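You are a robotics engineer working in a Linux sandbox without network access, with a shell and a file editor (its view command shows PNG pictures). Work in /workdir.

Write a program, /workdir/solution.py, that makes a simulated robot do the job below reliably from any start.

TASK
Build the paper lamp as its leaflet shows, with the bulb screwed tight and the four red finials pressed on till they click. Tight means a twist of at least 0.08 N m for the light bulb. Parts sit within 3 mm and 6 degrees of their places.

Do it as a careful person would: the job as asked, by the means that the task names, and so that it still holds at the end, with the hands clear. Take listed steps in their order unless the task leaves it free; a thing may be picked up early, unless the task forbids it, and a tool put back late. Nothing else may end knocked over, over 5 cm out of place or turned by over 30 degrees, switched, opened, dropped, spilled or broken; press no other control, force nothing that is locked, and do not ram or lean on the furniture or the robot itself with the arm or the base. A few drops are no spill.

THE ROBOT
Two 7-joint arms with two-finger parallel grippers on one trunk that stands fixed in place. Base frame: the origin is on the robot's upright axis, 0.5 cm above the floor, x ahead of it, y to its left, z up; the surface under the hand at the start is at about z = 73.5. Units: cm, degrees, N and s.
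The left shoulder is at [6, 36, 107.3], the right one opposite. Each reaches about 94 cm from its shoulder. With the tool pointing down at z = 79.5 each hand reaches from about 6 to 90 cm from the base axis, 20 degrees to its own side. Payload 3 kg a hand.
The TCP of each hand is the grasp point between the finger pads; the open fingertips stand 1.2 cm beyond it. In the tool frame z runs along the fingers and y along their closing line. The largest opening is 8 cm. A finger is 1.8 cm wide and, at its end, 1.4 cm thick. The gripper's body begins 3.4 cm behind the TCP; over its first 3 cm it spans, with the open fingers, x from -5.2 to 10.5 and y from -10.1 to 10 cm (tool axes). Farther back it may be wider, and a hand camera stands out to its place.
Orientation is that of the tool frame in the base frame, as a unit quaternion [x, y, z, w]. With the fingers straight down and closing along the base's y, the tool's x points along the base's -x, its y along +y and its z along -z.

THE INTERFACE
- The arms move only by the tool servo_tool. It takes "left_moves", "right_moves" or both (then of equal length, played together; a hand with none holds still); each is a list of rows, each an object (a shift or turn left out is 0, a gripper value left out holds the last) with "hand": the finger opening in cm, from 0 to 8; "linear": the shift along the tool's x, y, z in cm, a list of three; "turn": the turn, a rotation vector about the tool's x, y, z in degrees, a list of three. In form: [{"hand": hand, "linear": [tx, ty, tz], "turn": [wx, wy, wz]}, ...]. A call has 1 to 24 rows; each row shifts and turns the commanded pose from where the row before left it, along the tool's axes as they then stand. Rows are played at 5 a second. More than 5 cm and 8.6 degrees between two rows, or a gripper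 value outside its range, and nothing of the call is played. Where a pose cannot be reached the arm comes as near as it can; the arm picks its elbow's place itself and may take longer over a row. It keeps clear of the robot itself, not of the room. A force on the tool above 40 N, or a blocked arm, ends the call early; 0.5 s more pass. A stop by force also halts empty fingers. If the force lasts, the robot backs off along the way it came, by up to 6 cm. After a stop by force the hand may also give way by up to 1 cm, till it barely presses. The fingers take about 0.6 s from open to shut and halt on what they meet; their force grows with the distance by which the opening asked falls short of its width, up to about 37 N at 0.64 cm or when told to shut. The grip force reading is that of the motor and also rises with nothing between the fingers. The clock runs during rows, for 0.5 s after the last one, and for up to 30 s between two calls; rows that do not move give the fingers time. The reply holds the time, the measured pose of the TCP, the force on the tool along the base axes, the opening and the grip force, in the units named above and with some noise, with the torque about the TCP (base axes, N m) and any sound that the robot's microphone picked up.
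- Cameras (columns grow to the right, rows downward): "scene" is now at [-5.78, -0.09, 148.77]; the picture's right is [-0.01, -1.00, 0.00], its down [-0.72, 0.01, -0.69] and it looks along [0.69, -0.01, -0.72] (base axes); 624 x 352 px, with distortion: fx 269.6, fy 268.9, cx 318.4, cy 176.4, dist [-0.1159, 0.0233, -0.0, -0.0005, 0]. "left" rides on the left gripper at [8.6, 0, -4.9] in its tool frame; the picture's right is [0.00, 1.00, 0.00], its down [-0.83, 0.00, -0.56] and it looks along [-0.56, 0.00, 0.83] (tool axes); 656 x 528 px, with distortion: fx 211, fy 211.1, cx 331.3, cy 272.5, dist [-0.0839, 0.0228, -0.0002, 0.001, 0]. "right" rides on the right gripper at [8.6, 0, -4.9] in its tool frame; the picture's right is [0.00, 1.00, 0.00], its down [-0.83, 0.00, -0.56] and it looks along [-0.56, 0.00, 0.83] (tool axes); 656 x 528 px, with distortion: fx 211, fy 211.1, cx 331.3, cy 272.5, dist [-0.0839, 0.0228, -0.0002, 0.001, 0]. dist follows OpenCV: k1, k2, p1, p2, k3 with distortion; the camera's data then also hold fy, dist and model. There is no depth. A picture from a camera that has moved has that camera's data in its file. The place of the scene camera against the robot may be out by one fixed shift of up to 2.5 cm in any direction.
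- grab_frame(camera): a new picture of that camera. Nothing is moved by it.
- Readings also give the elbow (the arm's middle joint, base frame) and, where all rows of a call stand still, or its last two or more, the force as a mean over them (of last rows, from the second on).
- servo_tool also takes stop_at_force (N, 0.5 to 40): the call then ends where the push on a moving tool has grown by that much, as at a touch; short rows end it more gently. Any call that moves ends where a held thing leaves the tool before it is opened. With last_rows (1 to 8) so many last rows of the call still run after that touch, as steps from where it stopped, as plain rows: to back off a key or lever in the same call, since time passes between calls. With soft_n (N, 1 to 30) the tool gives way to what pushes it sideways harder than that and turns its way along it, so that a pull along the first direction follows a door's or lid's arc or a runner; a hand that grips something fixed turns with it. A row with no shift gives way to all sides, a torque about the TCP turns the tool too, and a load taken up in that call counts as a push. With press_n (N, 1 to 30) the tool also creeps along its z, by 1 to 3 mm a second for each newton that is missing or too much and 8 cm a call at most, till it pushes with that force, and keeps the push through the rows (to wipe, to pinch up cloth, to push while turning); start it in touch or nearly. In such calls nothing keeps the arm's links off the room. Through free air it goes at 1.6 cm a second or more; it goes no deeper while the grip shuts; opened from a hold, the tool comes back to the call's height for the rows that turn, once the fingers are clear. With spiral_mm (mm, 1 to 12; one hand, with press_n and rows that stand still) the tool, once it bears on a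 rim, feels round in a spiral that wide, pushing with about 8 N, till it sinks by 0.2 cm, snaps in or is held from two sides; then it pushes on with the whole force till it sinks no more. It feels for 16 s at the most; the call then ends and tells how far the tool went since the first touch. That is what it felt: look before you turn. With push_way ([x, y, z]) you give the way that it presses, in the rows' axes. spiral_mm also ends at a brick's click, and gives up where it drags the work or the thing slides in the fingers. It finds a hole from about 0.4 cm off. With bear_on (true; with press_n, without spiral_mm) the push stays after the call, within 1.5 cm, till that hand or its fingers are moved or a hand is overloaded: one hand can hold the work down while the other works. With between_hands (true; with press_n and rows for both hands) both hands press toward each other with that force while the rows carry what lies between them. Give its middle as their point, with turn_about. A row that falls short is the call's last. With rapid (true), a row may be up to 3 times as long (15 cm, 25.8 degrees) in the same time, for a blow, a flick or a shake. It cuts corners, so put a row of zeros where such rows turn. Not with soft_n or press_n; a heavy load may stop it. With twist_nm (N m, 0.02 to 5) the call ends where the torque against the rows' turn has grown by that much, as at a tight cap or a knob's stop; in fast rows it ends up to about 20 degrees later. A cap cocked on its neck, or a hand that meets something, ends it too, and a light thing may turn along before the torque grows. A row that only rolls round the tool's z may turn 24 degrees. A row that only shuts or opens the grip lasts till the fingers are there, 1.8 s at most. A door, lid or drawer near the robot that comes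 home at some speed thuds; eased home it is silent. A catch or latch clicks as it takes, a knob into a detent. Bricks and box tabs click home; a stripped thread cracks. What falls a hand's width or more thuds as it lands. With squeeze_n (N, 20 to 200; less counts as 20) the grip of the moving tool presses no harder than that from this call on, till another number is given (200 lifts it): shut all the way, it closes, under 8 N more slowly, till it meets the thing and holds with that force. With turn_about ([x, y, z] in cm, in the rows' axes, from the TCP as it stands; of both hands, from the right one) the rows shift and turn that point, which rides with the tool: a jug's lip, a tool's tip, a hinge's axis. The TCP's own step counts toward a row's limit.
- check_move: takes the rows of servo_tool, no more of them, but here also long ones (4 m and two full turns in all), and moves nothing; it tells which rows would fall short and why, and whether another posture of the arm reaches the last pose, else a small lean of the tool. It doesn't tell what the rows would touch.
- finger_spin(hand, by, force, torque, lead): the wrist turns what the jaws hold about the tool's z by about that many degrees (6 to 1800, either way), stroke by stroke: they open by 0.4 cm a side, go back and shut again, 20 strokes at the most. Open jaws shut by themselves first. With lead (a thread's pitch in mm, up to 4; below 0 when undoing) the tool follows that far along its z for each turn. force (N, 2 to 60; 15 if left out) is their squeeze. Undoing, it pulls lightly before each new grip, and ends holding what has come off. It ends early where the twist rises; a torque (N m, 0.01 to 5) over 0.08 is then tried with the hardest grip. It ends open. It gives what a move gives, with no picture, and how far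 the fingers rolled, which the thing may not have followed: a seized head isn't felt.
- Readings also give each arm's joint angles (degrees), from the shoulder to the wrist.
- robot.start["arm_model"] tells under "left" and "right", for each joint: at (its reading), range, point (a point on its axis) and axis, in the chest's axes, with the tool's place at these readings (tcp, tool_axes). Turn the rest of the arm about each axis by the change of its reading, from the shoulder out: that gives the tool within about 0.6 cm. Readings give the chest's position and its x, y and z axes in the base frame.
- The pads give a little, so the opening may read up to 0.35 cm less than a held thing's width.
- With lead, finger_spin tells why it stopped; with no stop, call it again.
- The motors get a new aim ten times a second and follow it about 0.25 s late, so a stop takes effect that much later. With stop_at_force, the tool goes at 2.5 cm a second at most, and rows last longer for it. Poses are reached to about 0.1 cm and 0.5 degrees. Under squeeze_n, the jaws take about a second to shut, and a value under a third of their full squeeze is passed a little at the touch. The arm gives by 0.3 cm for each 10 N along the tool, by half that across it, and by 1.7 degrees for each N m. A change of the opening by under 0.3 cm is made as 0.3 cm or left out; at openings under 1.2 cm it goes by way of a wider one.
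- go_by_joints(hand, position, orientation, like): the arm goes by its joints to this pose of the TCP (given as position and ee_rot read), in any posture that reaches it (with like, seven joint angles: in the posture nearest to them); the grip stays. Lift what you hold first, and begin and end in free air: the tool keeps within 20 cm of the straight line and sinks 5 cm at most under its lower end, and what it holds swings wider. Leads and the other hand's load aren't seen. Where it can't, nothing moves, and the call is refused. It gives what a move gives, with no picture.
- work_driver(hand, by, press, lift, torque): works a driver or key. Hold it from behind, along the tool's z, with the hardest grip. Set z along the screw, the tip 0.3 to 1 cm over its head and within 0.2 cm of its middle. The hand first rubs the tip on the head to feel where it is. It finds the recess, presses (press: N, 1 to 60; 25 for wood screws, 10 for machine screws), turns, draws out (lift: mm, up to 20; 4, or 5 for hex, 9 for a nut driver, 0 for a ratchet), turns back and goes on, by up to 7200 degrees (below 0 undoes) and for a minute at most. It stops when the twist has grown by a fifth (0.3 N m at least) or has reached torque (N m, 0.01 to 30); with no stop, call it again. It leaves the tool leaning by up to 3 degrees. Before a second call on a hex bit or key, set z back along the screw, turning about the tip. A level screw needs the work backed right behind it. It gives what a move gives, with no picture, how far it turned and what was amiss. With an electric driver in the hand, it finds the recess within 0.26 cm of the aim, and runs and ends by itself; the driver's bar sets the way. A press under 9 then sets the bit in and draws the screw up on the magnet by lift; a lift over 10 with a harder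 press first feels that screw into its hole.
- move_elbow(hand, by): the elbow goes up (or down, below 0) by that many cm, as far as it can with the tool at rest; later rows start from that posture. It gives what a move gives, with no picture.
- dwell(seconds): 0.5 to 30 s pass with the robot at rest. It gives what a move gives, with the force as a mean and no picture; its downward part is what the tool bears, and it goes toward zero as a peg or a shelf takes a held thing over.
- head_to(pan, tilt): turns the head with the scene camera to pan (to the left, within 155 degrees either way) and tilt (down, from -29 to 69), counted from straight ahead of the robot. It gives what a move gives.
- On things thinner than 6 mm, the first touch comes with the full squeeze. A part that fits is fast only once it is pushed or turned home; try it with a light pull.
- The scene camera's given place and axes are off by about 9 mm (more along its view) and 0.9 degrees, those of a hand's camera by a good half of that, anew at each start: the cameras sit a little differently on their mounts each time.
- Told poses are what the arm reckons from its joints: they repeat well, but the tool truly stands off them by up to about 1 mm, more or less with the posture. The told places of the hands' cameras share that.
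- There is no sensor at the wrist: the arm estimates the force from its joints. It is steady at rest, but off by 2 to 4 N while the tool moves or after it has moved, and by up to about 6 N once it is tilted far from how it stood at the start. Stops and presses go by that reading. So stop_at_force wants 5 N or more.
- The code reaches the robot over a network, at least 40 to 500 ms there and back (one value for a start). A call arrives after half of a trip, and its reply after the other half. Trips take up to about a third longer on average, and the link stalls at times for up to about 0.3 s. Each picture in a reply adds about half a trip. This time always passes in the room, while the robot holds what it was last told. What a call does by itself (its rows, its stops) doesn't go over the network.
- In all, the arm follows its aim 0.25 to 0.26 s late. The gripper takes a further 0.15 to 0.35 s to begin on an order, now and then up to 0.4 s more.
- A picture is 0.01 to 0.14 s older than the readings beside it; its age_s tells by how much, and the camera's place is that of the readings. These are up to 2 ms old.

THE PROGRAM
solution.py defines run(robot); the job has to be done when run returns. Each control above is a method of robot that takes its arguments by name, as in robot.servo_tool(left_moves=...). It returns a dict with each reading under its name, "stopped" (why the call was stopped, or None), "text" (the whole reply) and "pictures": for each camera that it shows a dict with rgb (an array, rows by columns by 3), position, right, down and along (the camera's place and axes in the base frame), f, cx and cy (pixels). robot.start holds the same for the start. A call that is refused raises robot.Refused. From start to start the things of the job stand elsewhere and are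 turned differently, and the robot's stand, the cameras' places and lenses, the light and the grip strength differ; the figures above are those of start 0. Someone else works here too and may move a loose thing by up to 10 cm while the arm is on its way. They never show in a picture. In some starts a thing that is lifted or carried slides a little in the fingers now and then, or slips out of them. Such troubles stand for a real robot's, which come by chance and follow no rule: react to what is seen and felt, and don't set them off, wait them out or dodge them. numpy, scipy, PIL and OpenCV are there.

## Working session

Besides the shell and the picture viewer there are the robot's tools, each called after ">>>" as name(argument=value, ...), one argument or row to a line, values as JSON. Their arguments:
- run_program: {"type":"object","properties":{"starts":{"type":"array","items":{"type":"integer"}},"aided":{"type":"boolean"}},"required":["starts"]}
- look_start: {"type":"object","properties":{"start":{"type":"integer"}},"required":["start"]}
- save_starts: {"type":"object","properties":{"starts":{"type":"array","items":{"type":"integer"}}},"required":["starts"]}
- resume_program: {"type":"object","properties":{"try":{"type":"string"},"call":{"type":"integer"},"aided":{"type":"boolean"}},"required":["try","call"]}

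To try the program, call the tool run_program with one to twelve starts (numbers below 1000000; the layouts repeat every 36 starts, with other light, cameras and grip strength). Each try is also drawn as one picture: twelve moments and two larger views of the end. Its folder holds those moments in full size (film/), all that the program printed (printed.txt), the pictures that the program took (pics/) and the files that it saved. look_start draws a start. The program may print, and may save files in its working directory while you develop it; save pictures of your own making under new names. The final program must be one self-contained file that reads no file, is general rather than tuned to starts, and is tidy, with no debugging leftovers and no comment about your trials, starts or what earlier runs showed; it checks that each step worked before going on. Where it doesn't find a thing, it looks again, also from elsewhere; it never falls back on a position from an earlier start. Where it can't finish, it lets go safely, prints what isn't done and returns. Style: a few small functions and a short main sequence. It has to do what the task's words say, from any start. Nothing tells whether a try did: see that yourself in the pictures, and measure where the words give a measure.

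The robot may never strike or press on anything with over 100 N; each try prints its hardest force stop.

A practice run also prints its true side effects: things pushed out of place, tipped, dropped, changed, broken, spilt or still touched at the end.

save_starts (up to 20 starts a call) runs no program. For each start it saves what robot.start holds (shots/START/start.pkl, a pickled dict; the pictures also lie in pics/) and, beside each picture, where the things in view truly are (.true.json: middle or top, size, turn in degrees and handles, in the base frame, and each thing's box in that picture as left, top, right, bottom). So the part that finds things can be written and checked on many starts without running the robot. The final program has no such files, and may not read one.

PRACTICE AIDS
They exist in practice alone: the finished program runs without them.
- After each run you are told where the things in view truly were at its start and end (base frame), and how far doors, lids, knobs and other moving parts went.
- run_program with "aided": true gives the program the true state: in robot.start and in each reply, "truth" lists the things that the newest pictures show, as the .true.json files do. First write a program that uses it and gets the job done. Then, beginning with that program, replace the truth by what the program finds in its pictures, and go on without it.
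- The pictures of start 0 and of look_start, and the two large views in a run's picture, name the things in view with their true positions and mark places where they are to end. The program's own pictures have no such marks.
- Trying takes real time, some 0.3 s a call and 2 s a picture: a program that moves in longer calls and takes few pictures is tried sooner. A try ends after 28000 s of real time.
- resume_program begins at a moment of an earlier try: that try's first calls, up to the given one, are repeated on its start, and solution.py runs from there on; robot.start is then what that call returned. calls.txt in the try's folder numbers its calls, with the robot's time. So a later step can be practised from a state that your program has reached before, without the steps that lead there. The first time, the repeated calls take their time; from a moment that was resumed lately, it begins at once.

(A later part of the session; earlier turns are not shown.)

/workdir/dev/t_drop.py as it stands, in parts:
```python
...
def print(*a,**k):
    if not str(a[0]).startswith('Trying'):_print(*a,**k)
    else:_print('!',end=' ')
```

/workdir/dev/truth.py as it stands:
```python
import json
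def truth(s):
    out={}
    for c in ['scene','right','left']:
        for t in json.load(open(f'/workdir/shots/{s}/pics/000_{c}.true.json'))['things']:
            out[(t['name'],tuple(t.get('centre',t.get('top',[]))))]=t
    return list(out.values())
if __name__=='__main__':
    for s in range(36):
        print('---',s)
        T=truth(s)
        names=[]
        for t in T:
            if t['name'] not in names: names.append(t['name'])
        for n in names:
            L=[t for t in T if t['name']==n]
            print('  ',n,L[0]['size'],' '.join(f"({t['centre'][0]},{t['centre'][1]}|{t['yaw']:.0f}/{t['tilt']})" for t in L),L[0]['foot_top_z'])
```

```bash
cd /workdir && cat dev/mont.py dev/ws.py dev/t_drop.py dev/t_p.py dev/t_q.py; sed -n 1,60p dev/plantest.py; ls runs/050_start238/pics | tail -12; grep -n "stop_at_force.: 9\|stop_at_force=9" runs/050_start238/calls.txt | cut -c1-200; tail -5 runs/050_start238/calls.txt | cut -c1-300
```

```text
import sys,cv2,numpy as np,glob
def mont(ims,cols=3,out='/workdir/dev/m.png',scale=1):
    ims=[cv2.resize(i,None,fx=scale,fy=scale,interpolation=cv2.INTER_CUBIC if scale>1 else cv2.INTER_AREA) for i in ims]
    h=max(i.shape[0] for i in ims);w=max(i.shape[1] for i in ims)
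    rows=(len(ims)+cols-1)//cols
    W=np.zeros((rows*h,cols*w,3),np.uint8)
    for k,i in enumerate(ims): W[k//cols*h:k//cols*h+i.shape[0],k%cols*w:k%cols*w+i.shape[1]]=i
    cv2.imwrite(out,W)
if __name__=='__main__':
    fs=sys.argv[3:]
    ims=[]
    for f in fs:
        i=cv2.imread(f); cv2.putText(i,f.split('/')[-1],(3,14),0,.5,(0,255,255)); ims.append(i)
    mont(ims,int(sys.argv[1]),scale=float(sys.argv[2]))
"""the program's world at a call of a run, with a kinematic robot"""
from plantest import *
SHAPES['wall']=SHAPES['room']
def world_at(run,n):
    d=glob.glob(f'/workdir/runs/{run}')[0];s=int(d.split('start')[1])
    F,S=pickle.load(open(d+'/dump.pkl','rb'));R=Fake();R.start=pickle.load(open(f'/workdir/shots/{s%36}/start.pkl','rb'));w=World(R);R.init(w);R.o=run;R.kind=None
    w.things=[Thing(a,b) for a,b,_,_ in S[n]['things']];A={a.name:a for a in w.arms}
    for t,(_,_,b,seat) in zip(w.things,S[n]['things']): t.base=None if b is None else A.get(b) or w.things[b];t.lost,t.done=seat[:2]
    w.board,w.plinth=w.named('board')[0],w.named('plinth')[0]
    V={v['pic']['id']:v for f in F for v in f['views']}
    for a,dd in zip(w.arms,S[n]['arms']):
        vars(a).update(dd);a.load=next((t for t in w.things if t.base is a),None)
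        I=[i for i in V if i<=n and V[i]['cam']==a.name];T=V[max(I)]['T'] if I else pose(45,42*a.side,108)@DOWN
        a.reading[a.name+'_position']=T[:3,3];a.reading[a.name+'_ee_rot']=Rotation.from_matrix(T[:3,:3]).as_quat();a.aim=R.T[a.name]=T
    return w,R,F,S

# ---- practice harness: lets parts fall from the own fingers, to test the recovery
_D=dict(rng=None,due=False,count={},P=_DROPS)
_tr2=transfer
def transfer(world,st):
    if _D['rng'] is None:_D['rng']=np.random.default_rng(int(abs(world.plinth.T[:3,3].sum())*1e4))
    _D['due']=_D['rng'].random()<_D['P'].get(st.part.name,0) and not _D['count'].get(id(st.part));_D['world']=world
    _tr2(world,st)
_go=go
def go(world,arm,goal):
    if not(arm.load and _D['due']):return _go(world,arm,goal)
    _D['due']=False;_D['count'][id(arm.load)]=1;P=route(world,arm,goal);k=_D['rng'].integers(1,len(P)+1)
    if k>2:follow(arm,P[:k-2])
    rows=[]
    for i,T in enumerate((P+P[-1:]*3)[max(k-2,0):k+2]):
        c=inv(arm.aim)@T;f=min(1,4.8/(norm(c[:3,3])+1e-6),8.3/(norm(turn_of(c))+1e-6));arm.aim=between(arm.aim,T,f)
        rows.append(dict(linear=(f*c[:3,3]).tolist(),turn=(f*turn_of(c)).tolist(),**(dict(hand=min(8,arm.opening+.7)) if i else {})))
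    arm.robot.servo_tool(**{arm.name+'_moves':rows});_log('DROP',arm.load.name,world.on_board(arm.load.T));print('DROP',end=' ')
    arm.call('servo_tool',**{arm.name+'_moves':[dict(hand=0.)]})
_adv=advance
def advance(world,parts):
    try:_adv(world,parts)
    except Trouble as e:
        if ('no hand can take' in str(e) and world.mishaps>=4) or 'nowhere' in str(e):
            world.mishaps=0
            for t in world.things:
                if t.lost:t.lost=False;t.done=True;_log('GIVEUP',t.name);print('GIVEUP',end=' ')
        else:raise
_print=print
def print(*a,**k):
    if not str(a[0]).startswith('Trying'):_print(*a,**k)
    else:_print('!',end=' ')
_DROPS=dict(panel=.7)

_inst=install
def install(world,name):
    if name in('post','panel'):_inst(world,name)
def work_free(world,part):
    part.done=True;_log('FLAT',world.on_board(pose(*part.middle)),'normal',(inv(world.board.T)@part.T)[:3,1],'axis',(inv(world.board.T)@part.T)[:3,2]);print('FLAT',end=' ');world.mishaps=0
def clear_hands(w):pass
"""plantest.py STARTS [kinds]: the program's motions on a kinematic robot with true poses"""
import off
from off import *
from mk import mkworld
import kin
B=pickle.load(open('/workdir/dev/bulbs.pkl','rb'))
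class Fake:
    class Refused(Exception):pass
    def init(s,w):
        s.w=w;s.q={a.name:np.array(a.reading[a.name+'_joint angles']) for a in w.arms};s.T={a.name:a.T for a in w.arms};s.width={'left':8,'right':8}
        s.ey=-99;s.lim=99;s.j3=0;s.miss=0;s.rows=0;s.ez=999;s.dev=0;s.n=0
    def reply(s,h,stopped=None,**k):
        T=s.T[h];return {h+'_position':T[:3,3].copy(),h+'_ee_rot':Rotation.from_matrix(T[:3,:3]).as_quat(),h+'_joint angles':s.q[h],h+'_grip_width':s.width[h],h+'_contact_force':[0,0,0],h+'_elbow':kin.fk(h,s.q[h])[1][3],'stopped':stopped,'text':'','heard':'snap',**k}
    def check(s,h):
        T,P,_=kin.fk(h,s.q[h]);s.miss=max(s.miss,norm((T-s.T[h])[:3,3]))
        ey=apply(inv(s.w.board.T),P[2:5])[:,1]
        if ey.max()>max(s.ey,46.5):
            import traceback;s.eo=f" {'>'.join([f.name for f in traceback.extract_stack()][3:-6])}{s.q[h][:3].round()}{ey.round()} tcp{s.w.on_board(s.T[h]).round()} sh{apply(inv(s.w.board.T),P[:1])[0,1]:.0f}".replace('  ',' ')
        s.ey=max(s.ey,ey.max());s.j3=max(s.j3,abs(s.q[h][2]));s.ez=min(s.ez,P[3,2])
        r=np.array(kin.AM[h]['range']);m=np.minimum(s.q[h]-r[:,0],r[:,1]-s.q[h])
        if (m.min()<0 or s.miss>.3 or s.j3>90) and not hasattr(s,'bad'):
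            import traceback;s.bad=1;s.o+=f" !{[f.name for f in traceback.extract_stack()][3:-1]}{s.q[h].round()}{s.T[h][:3,3].round()}{s.T[h][:3,2]}".replace("', '",'>').replace('follow>move>play>call>','').replace('  ',' ');raise KeyboardInterrupt
        if m.min()<s.lim:s.lim=m.min();s.lj=m.argmin()+1
    def servo_tool(s,left_moves=None,right_moves=None,**k):
        h='left' if left_moves else 'right'
        for r in left_moves or right_moves:
            if 'hand' in r: s.width[h]=r['hand'] or s.wd;continue
            D=pose(*r['linear']);D[:3,:3]=Rotation.from_rotvec(r['turn'],degrees=True).as_matrix()
            s.T[h]=s.T[h]@D;s.rows+=1
            if norm(r['linear'])>.15 or norm(r['turn'])>1: s.q[h]=kin.ik(h,s.q[h],s.T[h]);s.check(h)
        return s.reply(h)
    def go_by_joints(s,hand,position,orientation,like):
        q0=s.q[hand];like=np.array(like);s.n+=1
        s.q[hand]=kin.ik(hand,like,s.T[hand],10);s.check(hand)
        s.dev=max(s.dev,norm((kin.fk(hand,(q0+s.q[hand])/2)[0]-s.T[hand])[:3,3]));return s.reply(hand)
    def finger_spin(s,hand,**k): return s.reply(hand,'the twist at the wrist rose to the torque asked for',**{'fingers rolled':900})
import os
_fit,_fg=off.fit,off.face_grooves
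def quiet(s):
    if os.environ.get('SMOKE'):
        pics=pickle.load(open(f'/workdir/shots/{s}/start.pkl','rb'))['pictures']
        def undo(f):
            def g(w,t,V,*a,**k):
                L,M=t.local,V[0].arm.mount;f(w,t,V,*a,**k);t.local,V[0].arm.mount=L,M;return 1.0
            return g
        off.fit,off.face_grooves=undo(_fit),undo(_fg);Arm.look=lambda a:View(a,pics[a.name]);return
    off.fit=lambda *a,**k:1.0;off.face_grooves=lambda *a:None;Arm.look=lambda a:types.SimpleNamespace(arm=a,tool=a.T)
_tr=off.transfer
def transfer(w,st):
    ln=lambda T:round(np.degrees(np.arccos(min(1,-T[2,2]))));a,b=ln(st.part.T@st.grasp),ln(st.place.T@st.grasp)
    R=st.arm.robot
    if R.kind!=st.part.name:R.o+=' |'+st.part.name[:2]
    R.wd=float(st.part.width(st.grasp));R.kind=st.part.name;sk=round(np.degrees(np.arcsin(abs(st.grasp[2,1]))))
    R.o+=f" {st.arm.name[0]}{a}"+f"/{b}"*(abs(a-b)>2)+f"s{sk}"*(sk>3)+'*'*(not st.place.seated)
    _tr(w,st)
off.transfer=transfer
def setup(s):
    R=Fake();w,st=mkworld(s,R);R.init(w);R.o=f'{s}';R.kind=None;quiet(s)
    w.named('bulb')[0].put(B[s][0]);w.named('leaflet')[0].put(B[s][1])
    for a in w.arms: follow(a,[raised(a.T,112-a.T[2,3]),pose(50,20*a.side,112)@DOWN])
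442_left.json
442_left.png
448_left.json
448_left.png
451_left.json
451_left.png
455_left.json
455_left.png
458_left.json
458_left.png
464_left.json
464_left.png
417 1214.0 s servo_tool
418 1215.3 s go_by_joints
419 1219.2 s servo_tool
420 1220.5 s go_by_joints
421 1222.1 s servo_tool
```

```bash
cd /workdir && ls runs/050_start238/pics/*.png | tail -32 | xargs -n1 basename | tr '\n' ' '; cd runs/050_start238/pics; python3 /workdir/dev/mont.py 2 1 451_left.png 455_left.png 458_left.png 464_left.png; cat /workdir/dev/mk.py /workdir/dev/off.py; sed -n 60,100p /workdir/dev/plantest.py; cat 451_left.json
```

```text
339_left.png 342_left.png 345_left.png 352_left.png 355_left.png 358_left.png 362_left.png 368_left.png 372_left.png 375_left.png 378_left.png 384_left.png 388_left.png 391_left.png 394_left.png 400_left.png 404_left.png 407_left.png 410_left.png 416_left.png 420_left.png 423_left.png 426_left.png 432_left.png 436_left.png 439_left.png 442_left.png 448_left.png 451_left.png 455_left.png 458_left.png 464_left.png """true worlds of all layouts, with the bulb's pose fitted to the start pictures"""
from off import *
def mkworld(s,robot=None):
    T=truth(s);N=lambda n:[t for t in T if n in t['name']]
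    st=pickle.load(open(f'/workdir/shots/{s}/start.pkl','rb'))
    robot=robot or types.SimpleNamespace();robot.start=st
    w=World(robot)
    ps=sorted(N('post'),key=lambda t:t['centre'][1]);z=N('plinth')[0]['foot_top_z'][0]
    d=np.subtract(ps[3]['centre'],ps[0]['centre']);yaw=np.degrees(np.arctan2(-d[0],d[1]))
    w.board.put(pose(*ps[0]['centre'][:2],z,yaw)@pose(-11.5,-14.4))
    t=N('plinth')[0];w.plinth.put(pose(*t['centre'][:2],z,t['yaw']))
    w.things+=[Thing('leaflet',w.board.T@pose(21,0,TABLE,pitch=-63)),w.plinth]
    for p,a in zip(w.named('post'),(-90,0,0,-90)):p.local=p.local@pose(yaw=a)
    t=N('frame')[0];w.things.append(Thing('frame',pose(*t['centre'][:2],z,t['yaw'])))
    t=N('bulb')[0];w.things.append(Thing('bulb',pose(*t['centre'],0,t['tilt'])@pose(z=-3.3)));w.bt=t
    for t in N('finial'): w.things.append(Thing('finial',pose(*t['centre'][:2],t['foot_top_z'][0])))
    return w,st
if __name__=='__main__':
    B={}
    for s in range(36):
        w,st=mkworld(s);b=w.named('bulb')[0];t=w.bt;R=[]
        V=[View(a,st['pictures'][a.name]) for a in w.arms]
        for v in V:
            fit(w,w.board,[v],(0,)*6,(0.4,0.4,0.6,0.5,0.5,0.5))
        l=w.named('leaflet')[0];sl=best_match(w,l,[w.board.T@pose(21,y,TABLE,pitch=-63) for y in range(-10,11,5)],V,(2,2.5,0,6,0,0))
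        for a in range(0,360,20):
            b.put(pose(*t['centre'],a,t['tilt'])@pose(z=-3.3));r=match(w,b,V,(.1,.1,.03,8,0,0))
            R.append((r-norm(apply(b.T,[[0,0,3.3]])[0]-t['centre'])*.2,b.T))
        r,T=max(R,key=lambda x:x[0]);B[s]=(T,l.T);o=inv(w.board.T)@T
        print(f"{s}:{r:.2f}({o[0,3]:.0f},{o[1,3]:.0f},{np.degrees(np.arctan2(o[1,2],o[0,2])):.0f}) b{w.board.T[0,3]:.0f},{w.board.T[1,3]:.0f} n{len(w.named('finial'))}",end=' | ',flush=True)
    pickle.dump(B,open('bulbs.pkl','wb'))
import sys,time,types,pickle,glob
sys.path.insert(0,'/workdir/dev')
from truth import truth
from mont import mont
exec(''.join(open(f).read() for f in sorted(glob.glob('/workdir/src/[a-z]_*.py'))))
np.set_printoptions(precision=2,suppress=True,linewidth=220)
def load(path):
    D=pickle.load(open(path,'rb'));arms={};V=[]
    for d in D:
        a=arms.setdefault(d['cam'],types.SimpleNamespace(name=d['cam'],mount=d['told'],told_mount=d['told']))
        a.T,a.width=d['T'],d['w'];V.append(View(a,d['pic']))
    return arms,V
def xyz(T): return np.r_[T[:3,3],Rotation.from_matrix(T[:3,:3]).as_euler('ZYX',degrees=True)]
def draw(v,group,things,z=2,pad=25):
    P,n,_=v.contours(group,things);uv=v.pixels(P)
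    if not len(uv): uv=np.array([[0,0],[655,527.]])
    lo=np.clip(uv.min(0)-pad,0,[600,480]).astype(int);hi=np.clip(uv.max(0)+pad,20,[656,528]).astype(int)
    if z>20: z=z/max(hi-lo)
    im=cv2.resize((255*(np.asarray(v.picture['rgb'])[lo[1]:hi[1],lo[0]:hi[0],::-1]/255)**.7).astype(np.uint8),None,fx=z,fy=z,interpolation=cv2.INTER_CUBIC)
    for p in ((uv-lo+.5)*z-.5): cv2.circle(im,(int(round(p[0])),int(round(p[1]))),1,(0,255,0),-1)
    return im
    for a in w.arms: follow(a,[raised(a.T,112-a.T[2,3]),pose(50,20*a.side,112)@DOWN])
    return w,R
if __name__=='__main__':
  for s in eval(sys.argv[1]):
    w,R=setup(s);t0=time.time()
    if 'su' in (sys.argv[2:]+['su'])[0]:
        try:
            keep=w.things;w.things=[t for t in keep if t.name not in('bulb','frame','finial')]
            for a in w.arms[::-1]:calibrate(w,a)
        except Trouble as e:R.o+=f' FAIL(su:{e})'
        except KeyboardInterrupt:pass
        w.things=keep
    for name in KINDS:
        for k in range(24):
            parts=[t for t in w.things if t.name==name and not t.done]
            try:
                if name[:2] not in (sys.argv[2:]+[name])[0]: raise Trouble('')
                if not parts or hasattr(R,'bad'):break
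                advance(w,parts)
            except KeyboardInterrupt:break
            except Trouble as e:
                if str(e):print(s,R.o,e)
                if str(e):R.o+=f' FAIL({name[:2]}:{str(e)[-14:]} {[w.on_board(p.T)[:2].round() for p in parts]})'
                for p in parts: p.put(seats(w,p)[0][0].T,w.plinth);p.done=True;p.lost=False
                for a in w.arms:a.load=None
                break
    print(R.o,f'|| ey{R.ey:.0f} j{R.j3:.0f} d{R.dev:.1f} n{R.n}'+getattr(R,'eo','')+f' lim{R.lj}:{R.lim:.0f}'*bool(R.lim<8)+f' miss{R.miss:.1f}'*bool(R.miss>.2),f'{time.time()-t0:.0f}s',flush=True)
{"position": [49.81, 30.17, 96.89], "right": [0.9937, 0.1121, -0.0002], "down": [0.0926, -0.8197, 0.5651], "along": [0.0632, -0.5616, -0.825], "f": 211.0, "cx": 331.3, "cy": 272.5, "fy": 211.1, "dist": [-0.0839, 0.0228, -0.0002, 0.001, 0], "model": "radial", "age_s": 0.082}
```

View /workdir/dev/m.png

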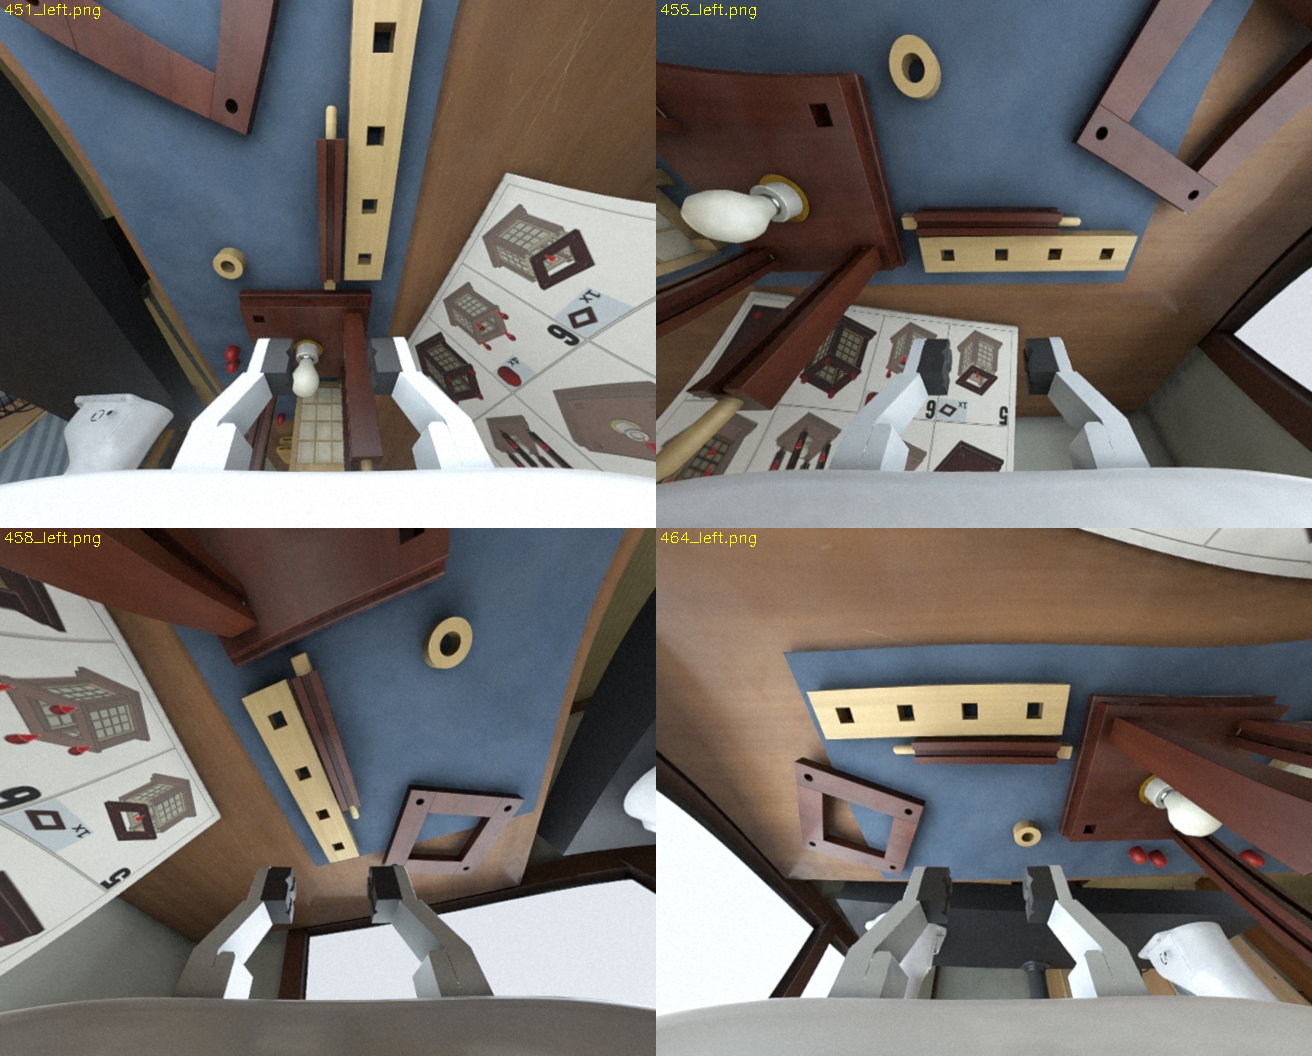

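```bash
cd /workdir && grep -l -i "scoop" runs/*/solution.py | sed 's/runs.//; s/_start.*//' | uniq -c; f=$(grep -l -i "scoop" runs/*/solution.py | tail -1); echo $f; python3 - "$f" <<'E'
import sys,re
s=open(sys.argv[1]).read()
for m in re.finditer(r'\ndef (\w*scoop\w*)\(.*?(?=\n\n\n|\n_|\ndef )',s,re.S): print(m.group(0))
E
grep -i -c "scoop" runs/*/log.txt | grep -v ":0"; grep -h "FLAT\|SEARCHED panel" runs/049*/log.txt | cut -c1-150 | awk 'NR<60'
```

```text
      1 041
      1 042
      1 043
runs/043_start166/solution.py

def scoops():
    """Strokes in which a finger gets under an edge of a lying panel and swings it up about the opposite one.

    Each is a row of tool poses in the panel's frame, and comes with the pose in which the jaws then take it.
    """
    flips = [pose(z=7.45, yaw=yaw, pitch=pitch) @ pose(z=-7.45) for yaw, pitch in product((0, 180), (0, 180))]
    edges = [(pose(x, -0.3, 14.9), 14.9, (-20, 0, 20)) for x in (-4.4, -2, 0, 2, 4.4)]
    edges += [(pose(5.45 * s, -0.3, z, pitch=90 * s), 10.9, [-45 * s]) for s, z in product((1, -1), (10.5, 13))]
    for flip, (edge, length, leans), swing in product(flips, edges, (30, 55, 74)):
        swung = lambda share: flip @ edge @ pose(z=-length, roll=-share * swing) @ pose(z=length)
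        pads = [swung(share) @ pose(roll=(share - 1) * swing) @ pose(0, SCOOP / 2 + 0.2, -0.3 - 1.9 * share)
                for share in (0, 0, 0.1, 0.25, 0.5, 0.75, 1)]
        pads[0][:3, 3] += 0.5 * swung(0)[:3, 2]
        for touch in touches((0, 180), leans):
            yield pads @ touch, swung(1) @ pose(y=SCOOP / 2 - 0.1) @ inv(edge)

def scoop_up(world, step):
    nudge(world, step, SCOOP)
    seize(world, step.arm, step.part, inv(step.part.T) @ step.arm.T)
runs/041_start166/log.txt:12
[356] SEARCHED panel  [ 0.57 -0.29  6.16] tilt90 err 0.1 true tilt 90
[598] SEARCHED panel LOST [ 3.83 -6.03 29.06] tilt0 err 19.9 true tilt 74
[777] SEARCHED panel LOST [ 2.07 -6.31 28.97] tilt2 err 19.8 true tilt 74
[953] SEARCHED panel LOST [ 1.47 -6.69 28.92] tilt5 err 19.8 true tilt 74
[1120] SEARCHED panel LOST [ 1.47 -6.69 28.92] tilt5 err 19.8 true tilt 74
[1295] SEARCHED panel LOST [ 1.33 -6.98 28.91] tilt7 err 19.8 true tilt 74
[1468] SEARCHED panel LOST [ 1.33 -6.98 28.91] tilt7 err 19.8 true tilt 74
[1643] SEARCHED panel LOST [ 1.31 -7.23 28.88] tilt9 err 19.9 true tilt 74
[1817] SEARCHED panel LOST [ 1.69 -7.5  28.86] tilt10 err 19.9 true tilt 74
[1990] SEARCHED panel LOST [ 1.69 -7.5  28.86] tilt10 err 19.9 true tilt 74
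[2162] SEARCHED panel LOST [ 1.69 -7.5  28.86] tilt10 err 19.9 true tilt 74
[2333] SEARCHED panel LOST [ 1.69 -7.5  28.86] tilt10 err 19.9 true tilt 74
[2510] SEARCHED panel LOST [ 1.51 -8.2  28.74] tilt15 err 19.9 true tilt 74
[2510] FLAT [ 0.49 -0.22  6.16] normal [-0.06 -0.49  0.87] axis [ 0.99 -0.11  0.01]
[203] SEARCHED panel  [-3.96 -9.03  5.27] tilt90 err 0.2 true tilt 90
[230] SEARCHED panel  [ -8.01 -20.99   1.71] tilt79 err 0.1 true tilt 78
[345] SEARCHED panel  [  5.49 -14.8    1.91] tilt90 err 0.1 true tilt 90
[345] FLAT [ -8.05 -20.9    1.78] normal [0.17 0.09 0.98] axis [-0.9  -0.4   0.19]
[345] FLAT [  5.49 -14.8    1.91] normal [-0. -0. -1.] axis [-1.    0.05  0.  ]
[267] SEARCHED panel  [ 22.39 -16.15  -0.56] tilt90 err 19.1 true tilt 0
[327] SEARCHED panel  [ -0.41 -16.18   2.28] tilt87 err 0.1 true tilt 88
[356] FLAT [ 22.39 -16.15  -0.56] normal [0.01 0.   1.  ] axis [-0. -1.  0.]
[356] FLAT [ -0.41 -16.18   2.28] normal [ 0.14 -0.    0.99] axis [-0.33  0.94  0.05]
[217] SEARCHED panel  [  1.68 -16.35   5.94] tilt78 err 0.4 true tilt 103
[300] FLAT [  1.68 -16.35   5.94] normal [ 0.74 -0.46 -0.49] axis [0.62 0.76 0.21]
[404] SEARCHED panel LOST [-10.96 -12.01  42.64] tilt5 err 40.5 true tilt 2
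[523] SEARCHED panel  [22.37 -6.16 -0.52] tilt90 err 24.3 true tilt 2
[562] SEARCHED panel  [ 10.43 -20.55   2.41] tilt90 err 0.1 true tilt 90
[619] FLAT [ 10.43 -20.55   2.41] normal [ 0.04  0.1  -0.99] axis [ 0.93 -0.36  0.  ]
[236] SEARCHED panel  [  0.99 -10.08   6.86] tilt25 err 0.1 true tilt 25
[373] SEARCHED panel  [22.38 -6.06 -0.48] tilt90 err 19.9 true tilt 24
[634] SEARCHED panel  [ 10.6  -18.15   1.9 ] tilt90 err 0.1 true tilt 90
[708] SEARCHED panel  [  5.97 -28.16   7.46] tilt4 err 0.1 true tilt 4
[774] SEARCHED panel  [  5.98 -28.17   7.47] tilt4 err 0.1 true tilt 4
[828] SEARCHED panel  [ 13.84 -28.07   6.29] tilt77 err 0.1 true tilt 103
[876] SEARCHED panel  [  4.55 -31.92   9.12] tilt1 err 0.1 true tilt 2
```

```bash
cd /workdir && for d in runs/0[2-5]*; do if grep -q "_DROPS" $d/solution.py; then continue; fi; n=$(grep -o "the [a-z]* is not in the" $d/printed.txt | awk '{print $2}' | tr '\n' ' '); echo -n "$(basename $d | sed 's/_start/:/') $n| "; done; echo; cd runs/050_start244; ls pics/*.png | xargs -n1 basename | sed 's/.png//; s/_left/l/; s/_right/r/' | tr '\n' ' ' | cut -c1-1200
```

```text
020:1 | 021:1 | 022:2 | 022:5 | 022:6 | 022:7 | 023:20 | 024:1 | 024:11 | 024:13 | 024:2 | 024:3 | 024:5 | 024:6 | 024:7 | 025:2 | 025:3 | 025:5 | 025:7 | 026:2 | 026:7 | 027:1 panel | 027:11 | 027:13 | 027:14 | 027:15 | 027:2 | 027:3 | 027:5 post | 027:6 | 027:7 | 028:0 | 028:10 | 028:14 | 028:15 | 028:16 panel panel | 028:4 | 030:0 | 030:12 | 030:16 panel | 030:24 | 030:8 post post panel | 030:9 | 031:109 post | 031:110 post | 031:111 finial | 031:113 | 031:114 | 031:115 | 031:119 | 031:121 | 031:125 | 031:126 post | 031:127 | 031:128 | 032:110 | 033:110 | 034:121 | 035:110 panel panel | 037:166 | 038:166 | 039:166 | 040:166 | 041:166 panel panel panel panel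 panel | 042:166 | 043:166 | 044:166 | 045:128 | 045:188 | 045:192 post post | 045:202 | 045:203 | 045:204 | 045:205 | 045:206 | 045:207 | 045:208 | 045:209 | 045:210 | 046:209 | 047:204 | 047:206 | 047:211 | 047:212 | 047:213 | 047:214 | 047:215 | 047:216 | 047:217 | 047:218 | 047:219 | 047:220 | 048:221 | 048:222 | 048:223 | 048:225 post | 048:226 | 048:227 panel | 048:229 | 048:230 bulb post | 048:231 | 048:232 | 048:233 finial | 048:234 | 050:235 | 050:236 post | 050:237 | 050:238 post | 050:239 post | 050:240 post panel | 050:241 | 050:242 | 050:243 | 050:244 panel | 050:245 | 050:246 post post | 
000l 000r 000_scene 002l 004r 011r 014r 021r 029r 034r 038r 041r 055l 057l 062l 066l 072l 076l 081l 096r 098r 103r 110r 112r 114r 120r 123r 134l 136l 140l 149l 151l 153l 159l 162l 167l 169l 177l 185l 187l 191l 199l 201l 203l 208l 211l 218l 220l 224l 231l 233l 235l 240l 243l 250l 252l 256l 261l 264l 266l 271l 274l 281l 283l 287l 292l 294l 296l 301l 305l 313r 315r 319r 325r 327r 329r 335r 338r 344r 346r 350r 354r 356r 358r 365r 368r 372r 374r 378r 384r 388r 392r 400r 408r 410r 414r 419r 421r 423r 430r 433r 438r 441r 445r 448r 450r 452r 457r 460r 467r 469r 473r 479r 481r 483r 488r 491r 496r 498r 504r 509r 514r 526r 529r 531r 538r 543r 547r 559r 568r 570r 581r 585r 589r 600r 610r 612r 620r 624r 628r 639r 652l 654l 667r 672r 677r 688r 700r 702r 712r 716r 721r 732r 748l 750l 754l 757l 759l 761l 766l 769l 783r 785r 791r 795r 799r 810r 820r 822r 831r 835r 839r 849r 861r 863r 871r 874r 878r 888r 899r 901r 910r 914r 918r 928r 940l 942l 
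```

```bash
cd /workdir && cat dev/lg.sh dev/tr.py dev/t_x.py dev/t_y.py dev/t_o.py | cut -c1-260; grep -n -i "SLIDE\|TROUBLE\|SEARCHED" runs/041_start166/log.txt | cut -c1-150 | head -30; for r in 042 043 044; do echo == $r; cat runs/${r}_start166/printed.txt | cut -c1-300 | head -20; done
```

```text
# lg.sh RUN FROM [TO] [grep]
awk -v a=$2 -v b=${3:-99999} '{n=$1;gsub(/[][]/,"",n)} n+0>=a && n+0<=b' /workdir/runs/$1*/log.txt | sed 's/servo //; s/  */ /g; s/\[ /[/g; s/ \]/]/g; s/, / /g; s/-0\. /0 /g; s/\b0\. /0 /g; s/\b0\.\([0-9]\)/.\1/g' | grep -E "${4:-.}" | cut -c1-170
"""tr.py RUN name [from to]: truth over time, changes only"""
from fv import *
F,S=dump(sys.argv[1]);last=None
a,b=map(int,(sys.argv[3:]or[0,99999]))
for k in sorted(k[1] for k in S if isinstance(k,tuple)):
    if not a<=k<=b:continue
    T=[t for t in S[('truth',k)] if sys.argv[2] in t['name']]
    for t in T:
        c=np.array(t['centre'])
        last=last or []
        if all(norm(c-l)>.25 for l in last):last.append(c);print(k,c,{x:y for x,y in t.items() if x not in('name','centre','box','boxes','handles')})
def show(world,arm,part,tag):
    arm.look();t=min([t for t in _S[('truth',_G['n'])] if 'panel' in t['name']],key=lambda t:norm(t['centre']-part.middle))
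    print(tag,_G['n'],t['centre'],t['yaw'],t['tilt'],t['foot_top_z'],arm.reading[arm.name+'_contact_force'],round(norm(arm.T[:3,3]-arm.aim[:3,3]),2))
def install(world,name):
    arm=world.arms[0];part=world.named('panel')[0]
    flat=lambda:pose(*part.middle[:2],part.T[2,3]-.3,np.degrees(np.arctan2(-part.T[1,2],-part.T[0,2])))
    best=lambda T:min([T,T@pose(yaw=180)],key=lambda T:arm.strain(T))
    arm.grip(0);u=flat()[:3,0];E=flat()@pose(-7.45)
    T=min([E@pose(-.9,0,.18,y)@pose(z=1.2)@DOWN for y in(0,180)],key=arm.strain);print(arm.strain(T))
    A=pose(*-.5*u)@T;travel(world,arm,pose(*3*u)@A);follow(arm,[raised(A,3),raised(A,1.5)]);arm.move(A,step=.3,stop_at_force=6)
    print(arm.move(pose(*9*u)@T,step=.3,stop_at_force=7)['stopped']);show(world,arm,part,'braced');T=arm.aim
    arc=lambda t,L=14.9:pose(*u*(.1+L-L*np.cos(t)-.3*np.sin(t))+UP*(L*np.sin(t)+.3*np.cos(t)-.3))@T
    P=[arc(t) for t in np.radians(62)*(1-np.cos(np.linspace(0,np.pi,24)))/2]
    r=arm.play(P,press_n=8,push_way=(T[:3,:3].T@unit(u-.7*UP)).tolist());print(r['stopped'],(arm.T-P[-1])[:3,3],r['text'][:300]);show(world,arm,part,'up')
    off=pose(*(arm.T-P[-1])[:3,3]);arm.aim=arm.T
    P=[off@arc(t) for t in np.radians(np.linspace(62,90,16))]
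    r=arm.play(P,press_n=6,push_way=(-T[2,:3]).tolist());print(r['stopped'],(arm.T-P[-1])[:3,3]);show(world,arm,part,'up')
    arm.move(raised(arm.aim,1.5),step=.2);show(world,arm,part,'free');arm.move(raised(arm.aim,3));show(world,arm,part,'free')
    raise Trouble('end')
def clear_hands(w):w.arms[1].look()
def show(world,arm,tag):
    arm.look();T=_S[('truth',_G['n'])];c=arm.T[:3,3]
    print(tag,_G['n'],world.sounds,[(t['name'][-5:],t['centre'],t['tilt']) for t in T if norm((t['centre']-c)[:2])<1 or 'frame' in t['name']])
def install(world,name):
    arm=world.arms[1];start=arm.aim;show(world,arm,'0')
    for a in (0,90,180,270):
        d=pose(yaw=a)[:3,0]
        arm.move(pose(*.8*d)@raised(start,-4.5),step=.19,stop_at_force=20);s=set(world.sounds);arm.move(raised(arm.aim,1.2),start);show(world,arm,(a,s))
        if world.sounds:break
    raise Trouble('end')
def clear_hands(w):pass
_OFF=[(0,0),(.15,0),(-.15,0),(0,.15),(0,-.15),(.3,0),(-.3,0),(0,.3),(0,-.3),(.3,.3)]
1:[98] ===== SLIDE push panel left [ -7.98 -16.35   0.25] -> [-11.39 -18.44   0.25]
19:[115] TROUBLE a panel lies where no hand can take it ['<module>', 'run', 'run', 'install', 'work_free']
39:[137] SEARCHED panel  [-11.78 -18.02   0.23] tilt90 err 0.1 true tilt 90
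40:[137] ===== SLIDE scoop panel left [-11.78 -18.02   0.23] -> [ -4.23 -17.59   7.64]
60:[156] TROUBLE the panel is not in the left hand ['install', 'work_free', 'scoop_up', 'seize', 'check_load']
79:[177] SEARCHED panel  [-11.47 -18.     0.23] tilt90 err 0.1 true tilt 90
80:[177] ===== SLIDE scoop panel left [-11.47 -18.     0.23] -> [ -3.97 -17.6    7.7 ]
87:[183] TROUBLE the left hand has no clear way ['nudge', 'reach', 'travel', 'go', 'route']
88:[183] ===== SLIDE scoop panel left [-11.47 -18.     0.23] -> [ -3.97 -17.6    7.7 ]
90:[184] TROUBLE the left hand has no clear way ['nudge', 'reach', 'travel', 'go', 'route']
91:[184] ===== SLIDE scoop panel left [-11.47 -18.     0.23] -> [ -3.97 -17.6    7.7 ]
106:[198] TROUBLE the panel is not in the left hand ['install', 'work_free', 'scoop_up', 'seize', 'check_load']
125:[219] SEARCHED panel  [-11.14 -17.99   0.25] tilt90 err 0.0 true tilt 90
126:[219] ===== SLIDE scoop panel left [-11.14 -17.99   0.25] -> [ -3.64 -17.43   7.7 ]
147:[239] TROUBLE the panel is not in the left hand ['install', 'work_free', 'scoop_up', 'seize', 'check_load']
166:[260] SEARCHED panel  [-10.85 -17.98   0.24] tilt90 err 0.0 true tilt 90
167:[260] ===== SLIDE scoop panel left [-10.85 -17.98   0.24] -> [ -3.32 -17.54   7.69]
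187:[279] TROUBLE the panel is not in the left hand ['install', 'work_free', 'scoop_up', 'seize', 'check_load']
206:[300] SEARCHED panel  [-10.55 -17.95   0.23] tilt90 err 0.0 true tilt 90
207:[300] ===== SLIDE scoop panel left [-10.55 -17.95   0.23] -> [ -3.05 -17.49   7.69]
229:[321] TROUBLE the panel is not in the left hand ['install', 'work_free', 'scoop_up', 'seize', 'check_load']
230:[321] TROUBLE end ['_run_code', '<module>', 'run', 'run', 'install']
== 042
None
roll35 155 [36.3, -17.3, 74.4] -80.0 90 [74.1, 74.7] [0.3, -1.4, -0.6] 0.07
None
roll25 162 [36.3, -17.3, 74.4] -80.0 90 [74.1, 74.7] [0.3, 0.1, -0.7] 0.07
None
roll16 169 [36.3, -17.3, 74.4] -80.0 90 [74.1, 74.7] [0.5, -0.6, -1.4] 0.05
drag 182 [36.3, -17.2, 74.4] -80.0 90 [74.1, 74.7] [0.3, -10.3, 23.3] 0.03
drag 184 [36.3, -17.2, 74.4] -80.0 90 [74.1, 74.7] [-0.9, 0.6, 0.7] 0.03
Stopping: the left hand was stopped on its way. Not done: bulb, post, panel, frame, finial.
END calls 188 clock 350 cpu 2
== 043
0.042204844465075775
stopped in row 24 (left hand): the force on the tool changed by as much as was asked; the commanded pose now lies on the row's line, as far along as the tool got
braced 155 [41.4, -16.4, 74.4] -82.0 90 [74.1, 74.7] [-1.3, -0.7, 0.9] 0.04
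None [ 2.97  0.6  -2.04]
up 157 [48.9, -16.2, 80.9] -117.0 25 [74.0, 87.8] [-0.2, 0.9, 0.8] 0.02
free 159 [48.9, -16.2, 80.9] -117.0 25 [74.0, 87.8] [0.9, 0.5, -1.0] 0.05
free 161 [48.9, -16.2, 80.9] -117.0 25 [74.0, 87.8] [0.6, 0.2, 0.6] 0.04
Stopping: end. Not done: bulb, post, panel, frame, finial.
END calls 162 clock 306 cpu 1
== 044
0.042204844465075775
stopped in row 24 (left hand): the force on the tool changed by as much as was asked; the commanded pose now lies on the row's line, as far along as the tool got
braced 154 [41.4, -16.3, 74.4] -82.0 90 [74.1, 74.7] [0.8, -0.4, 0.8] 0.03
None [ 3.51  0.69 -2.38] clock: 301.5
left_position: [44.26, -15.8, 85.97]
left_ee_rot: [0.997, 0.081, 0.0, -0.003]
left_contact_force: [-0.2, -0.1, 0.4]
left_wrist_torque: [-0.17, -0.03, 0.07]
left_grip_width: 0.0
left_grip_force: 22.5
left_joint angles: [53.6, 32.2, 0.0, 105.7, -0.3, 42.4, -116.9]
left_elbow: [20.09, 16.8
up 156 [47.3, -14.9, 81.4] -83.0 13 [74.1, 88.7] [-0.2, -0.1, 0.4] 0.03
None [-0.02  0.01 -2.79]
up 158 [49.5, -16.7, 79.5] -123.0 45 [74.0, 84.9] [-0.8, 0.3, 1.4] 0.03
free 160 [49.5, -16.7, 79.5] -123.0 45 [74.0, 84.9] [1.0, 1.0, -1.2] 0.08
free 162 [49.5, -16.7, 79.5] -123.0 45 [74.0, 84.9] [0.2, 0.0, 0.9] 0.05
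Stopping: end. Not done: bulb, post, panel, frame, finial.
END calls 163 clock 310 cpu 1
```

```bash
cd /workdir && for r in 027_start1 028_start16 030_start16 030_start8 035_start110; do echo == $r; grep -B1 -A0 "TROUBLE the panel is not in" runs/$r/log.txt | cut -c1-110; grep "SEARCHED panel" runs/$r/log.txt | cut -c1-100 | head -3; done; ls runs/048_start227/pics/*.png | xargs -n1 basename | sed 's/.png//; s/_left/l/; s/_right/r/' | tr '\n' ' ' | cut -c300-700; python3 dev/mont.py 3 0.66 runs/050_start244/pics/{384,388,392,400}_right.png $(ls runs/048_start227/pics/*.png | tail -2)
```

```text
== 027_start1
== 028_start16
[255] servo r t487 1  [61.2, -29.53, 92.18] F [1.3, 1.6, 1.0] w 1.71 j3 7.2   
[255] TROUBLE the panel is not in the right hand ['follow', 'move', 'play', 'call', 'check_load']
--
[395] servo r t673 1  [60.02, -32.82, 91.04] F [0.4, 3.6, 3.1] w 2.2 j3 -1.6   
[395] TROUBLE the panel is not in the right hand ['follow', 'move', 'play', 'call', 'check_load']
== 030_start16
[286] servo r t540 1  [61.13, -29.44, 92.18] F [1.9, 0.9, -0.6] w 1.51 j3 9.0   
[286] TROUBLE the panel is not in the right hand ['follow', 'move', 'play', 'call', 'check_load']
== 030_start8
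[1075] servo r t2084 1  [60.07, -37.4, 92.69] F [-0.3, -1.4, -1.5] w 1.49 j3 0.6   
[1075] TROUBLE the panel is not in the right hand ['follow', 'move', 'play', 'call', 'check_load']
== 035_start110
[835] servo r t1485 1  [58.62, -42.92, 92.39] F [-0.6, 0.0, 1.0] w 1.5 j3 -11.8   
[835] TROUBLE the panel is not in the right hand ['follow', 'move', 'play', 'call', 'check_load']
--
[1140] servo r t2007 1  [59.63, -34.14, 94.48] F [-2.2, -1.0, -0.1] w 1.5 j3 4.9   
[1140] TROUBLE the panel is not in the right hand ['follow', 'move', 'play', 'call', 'check_load']
 252l 257l 260l 267r 269r 273r 278r 280r 282r 289r 291r 293r 298r 300r 302r 308r 310r 312r 318r 320r 322r 329r 331r 333r 339r 341r 343r 350r 352r 354r 361r 365r 369r 377r 385r 387r 391r 396r 398r 400r 407r 410r 416r 418r 422r 428r 430r 432r 438r 441r 447r 449r 453r 457r 459r 461r 467r 470r 475r 477r 485r 490r 495r 506r 510r 515r 520r 532r 537r 542r 547r 559r 563r 568r 573r 585r 589r 594r 599r 610r 
```

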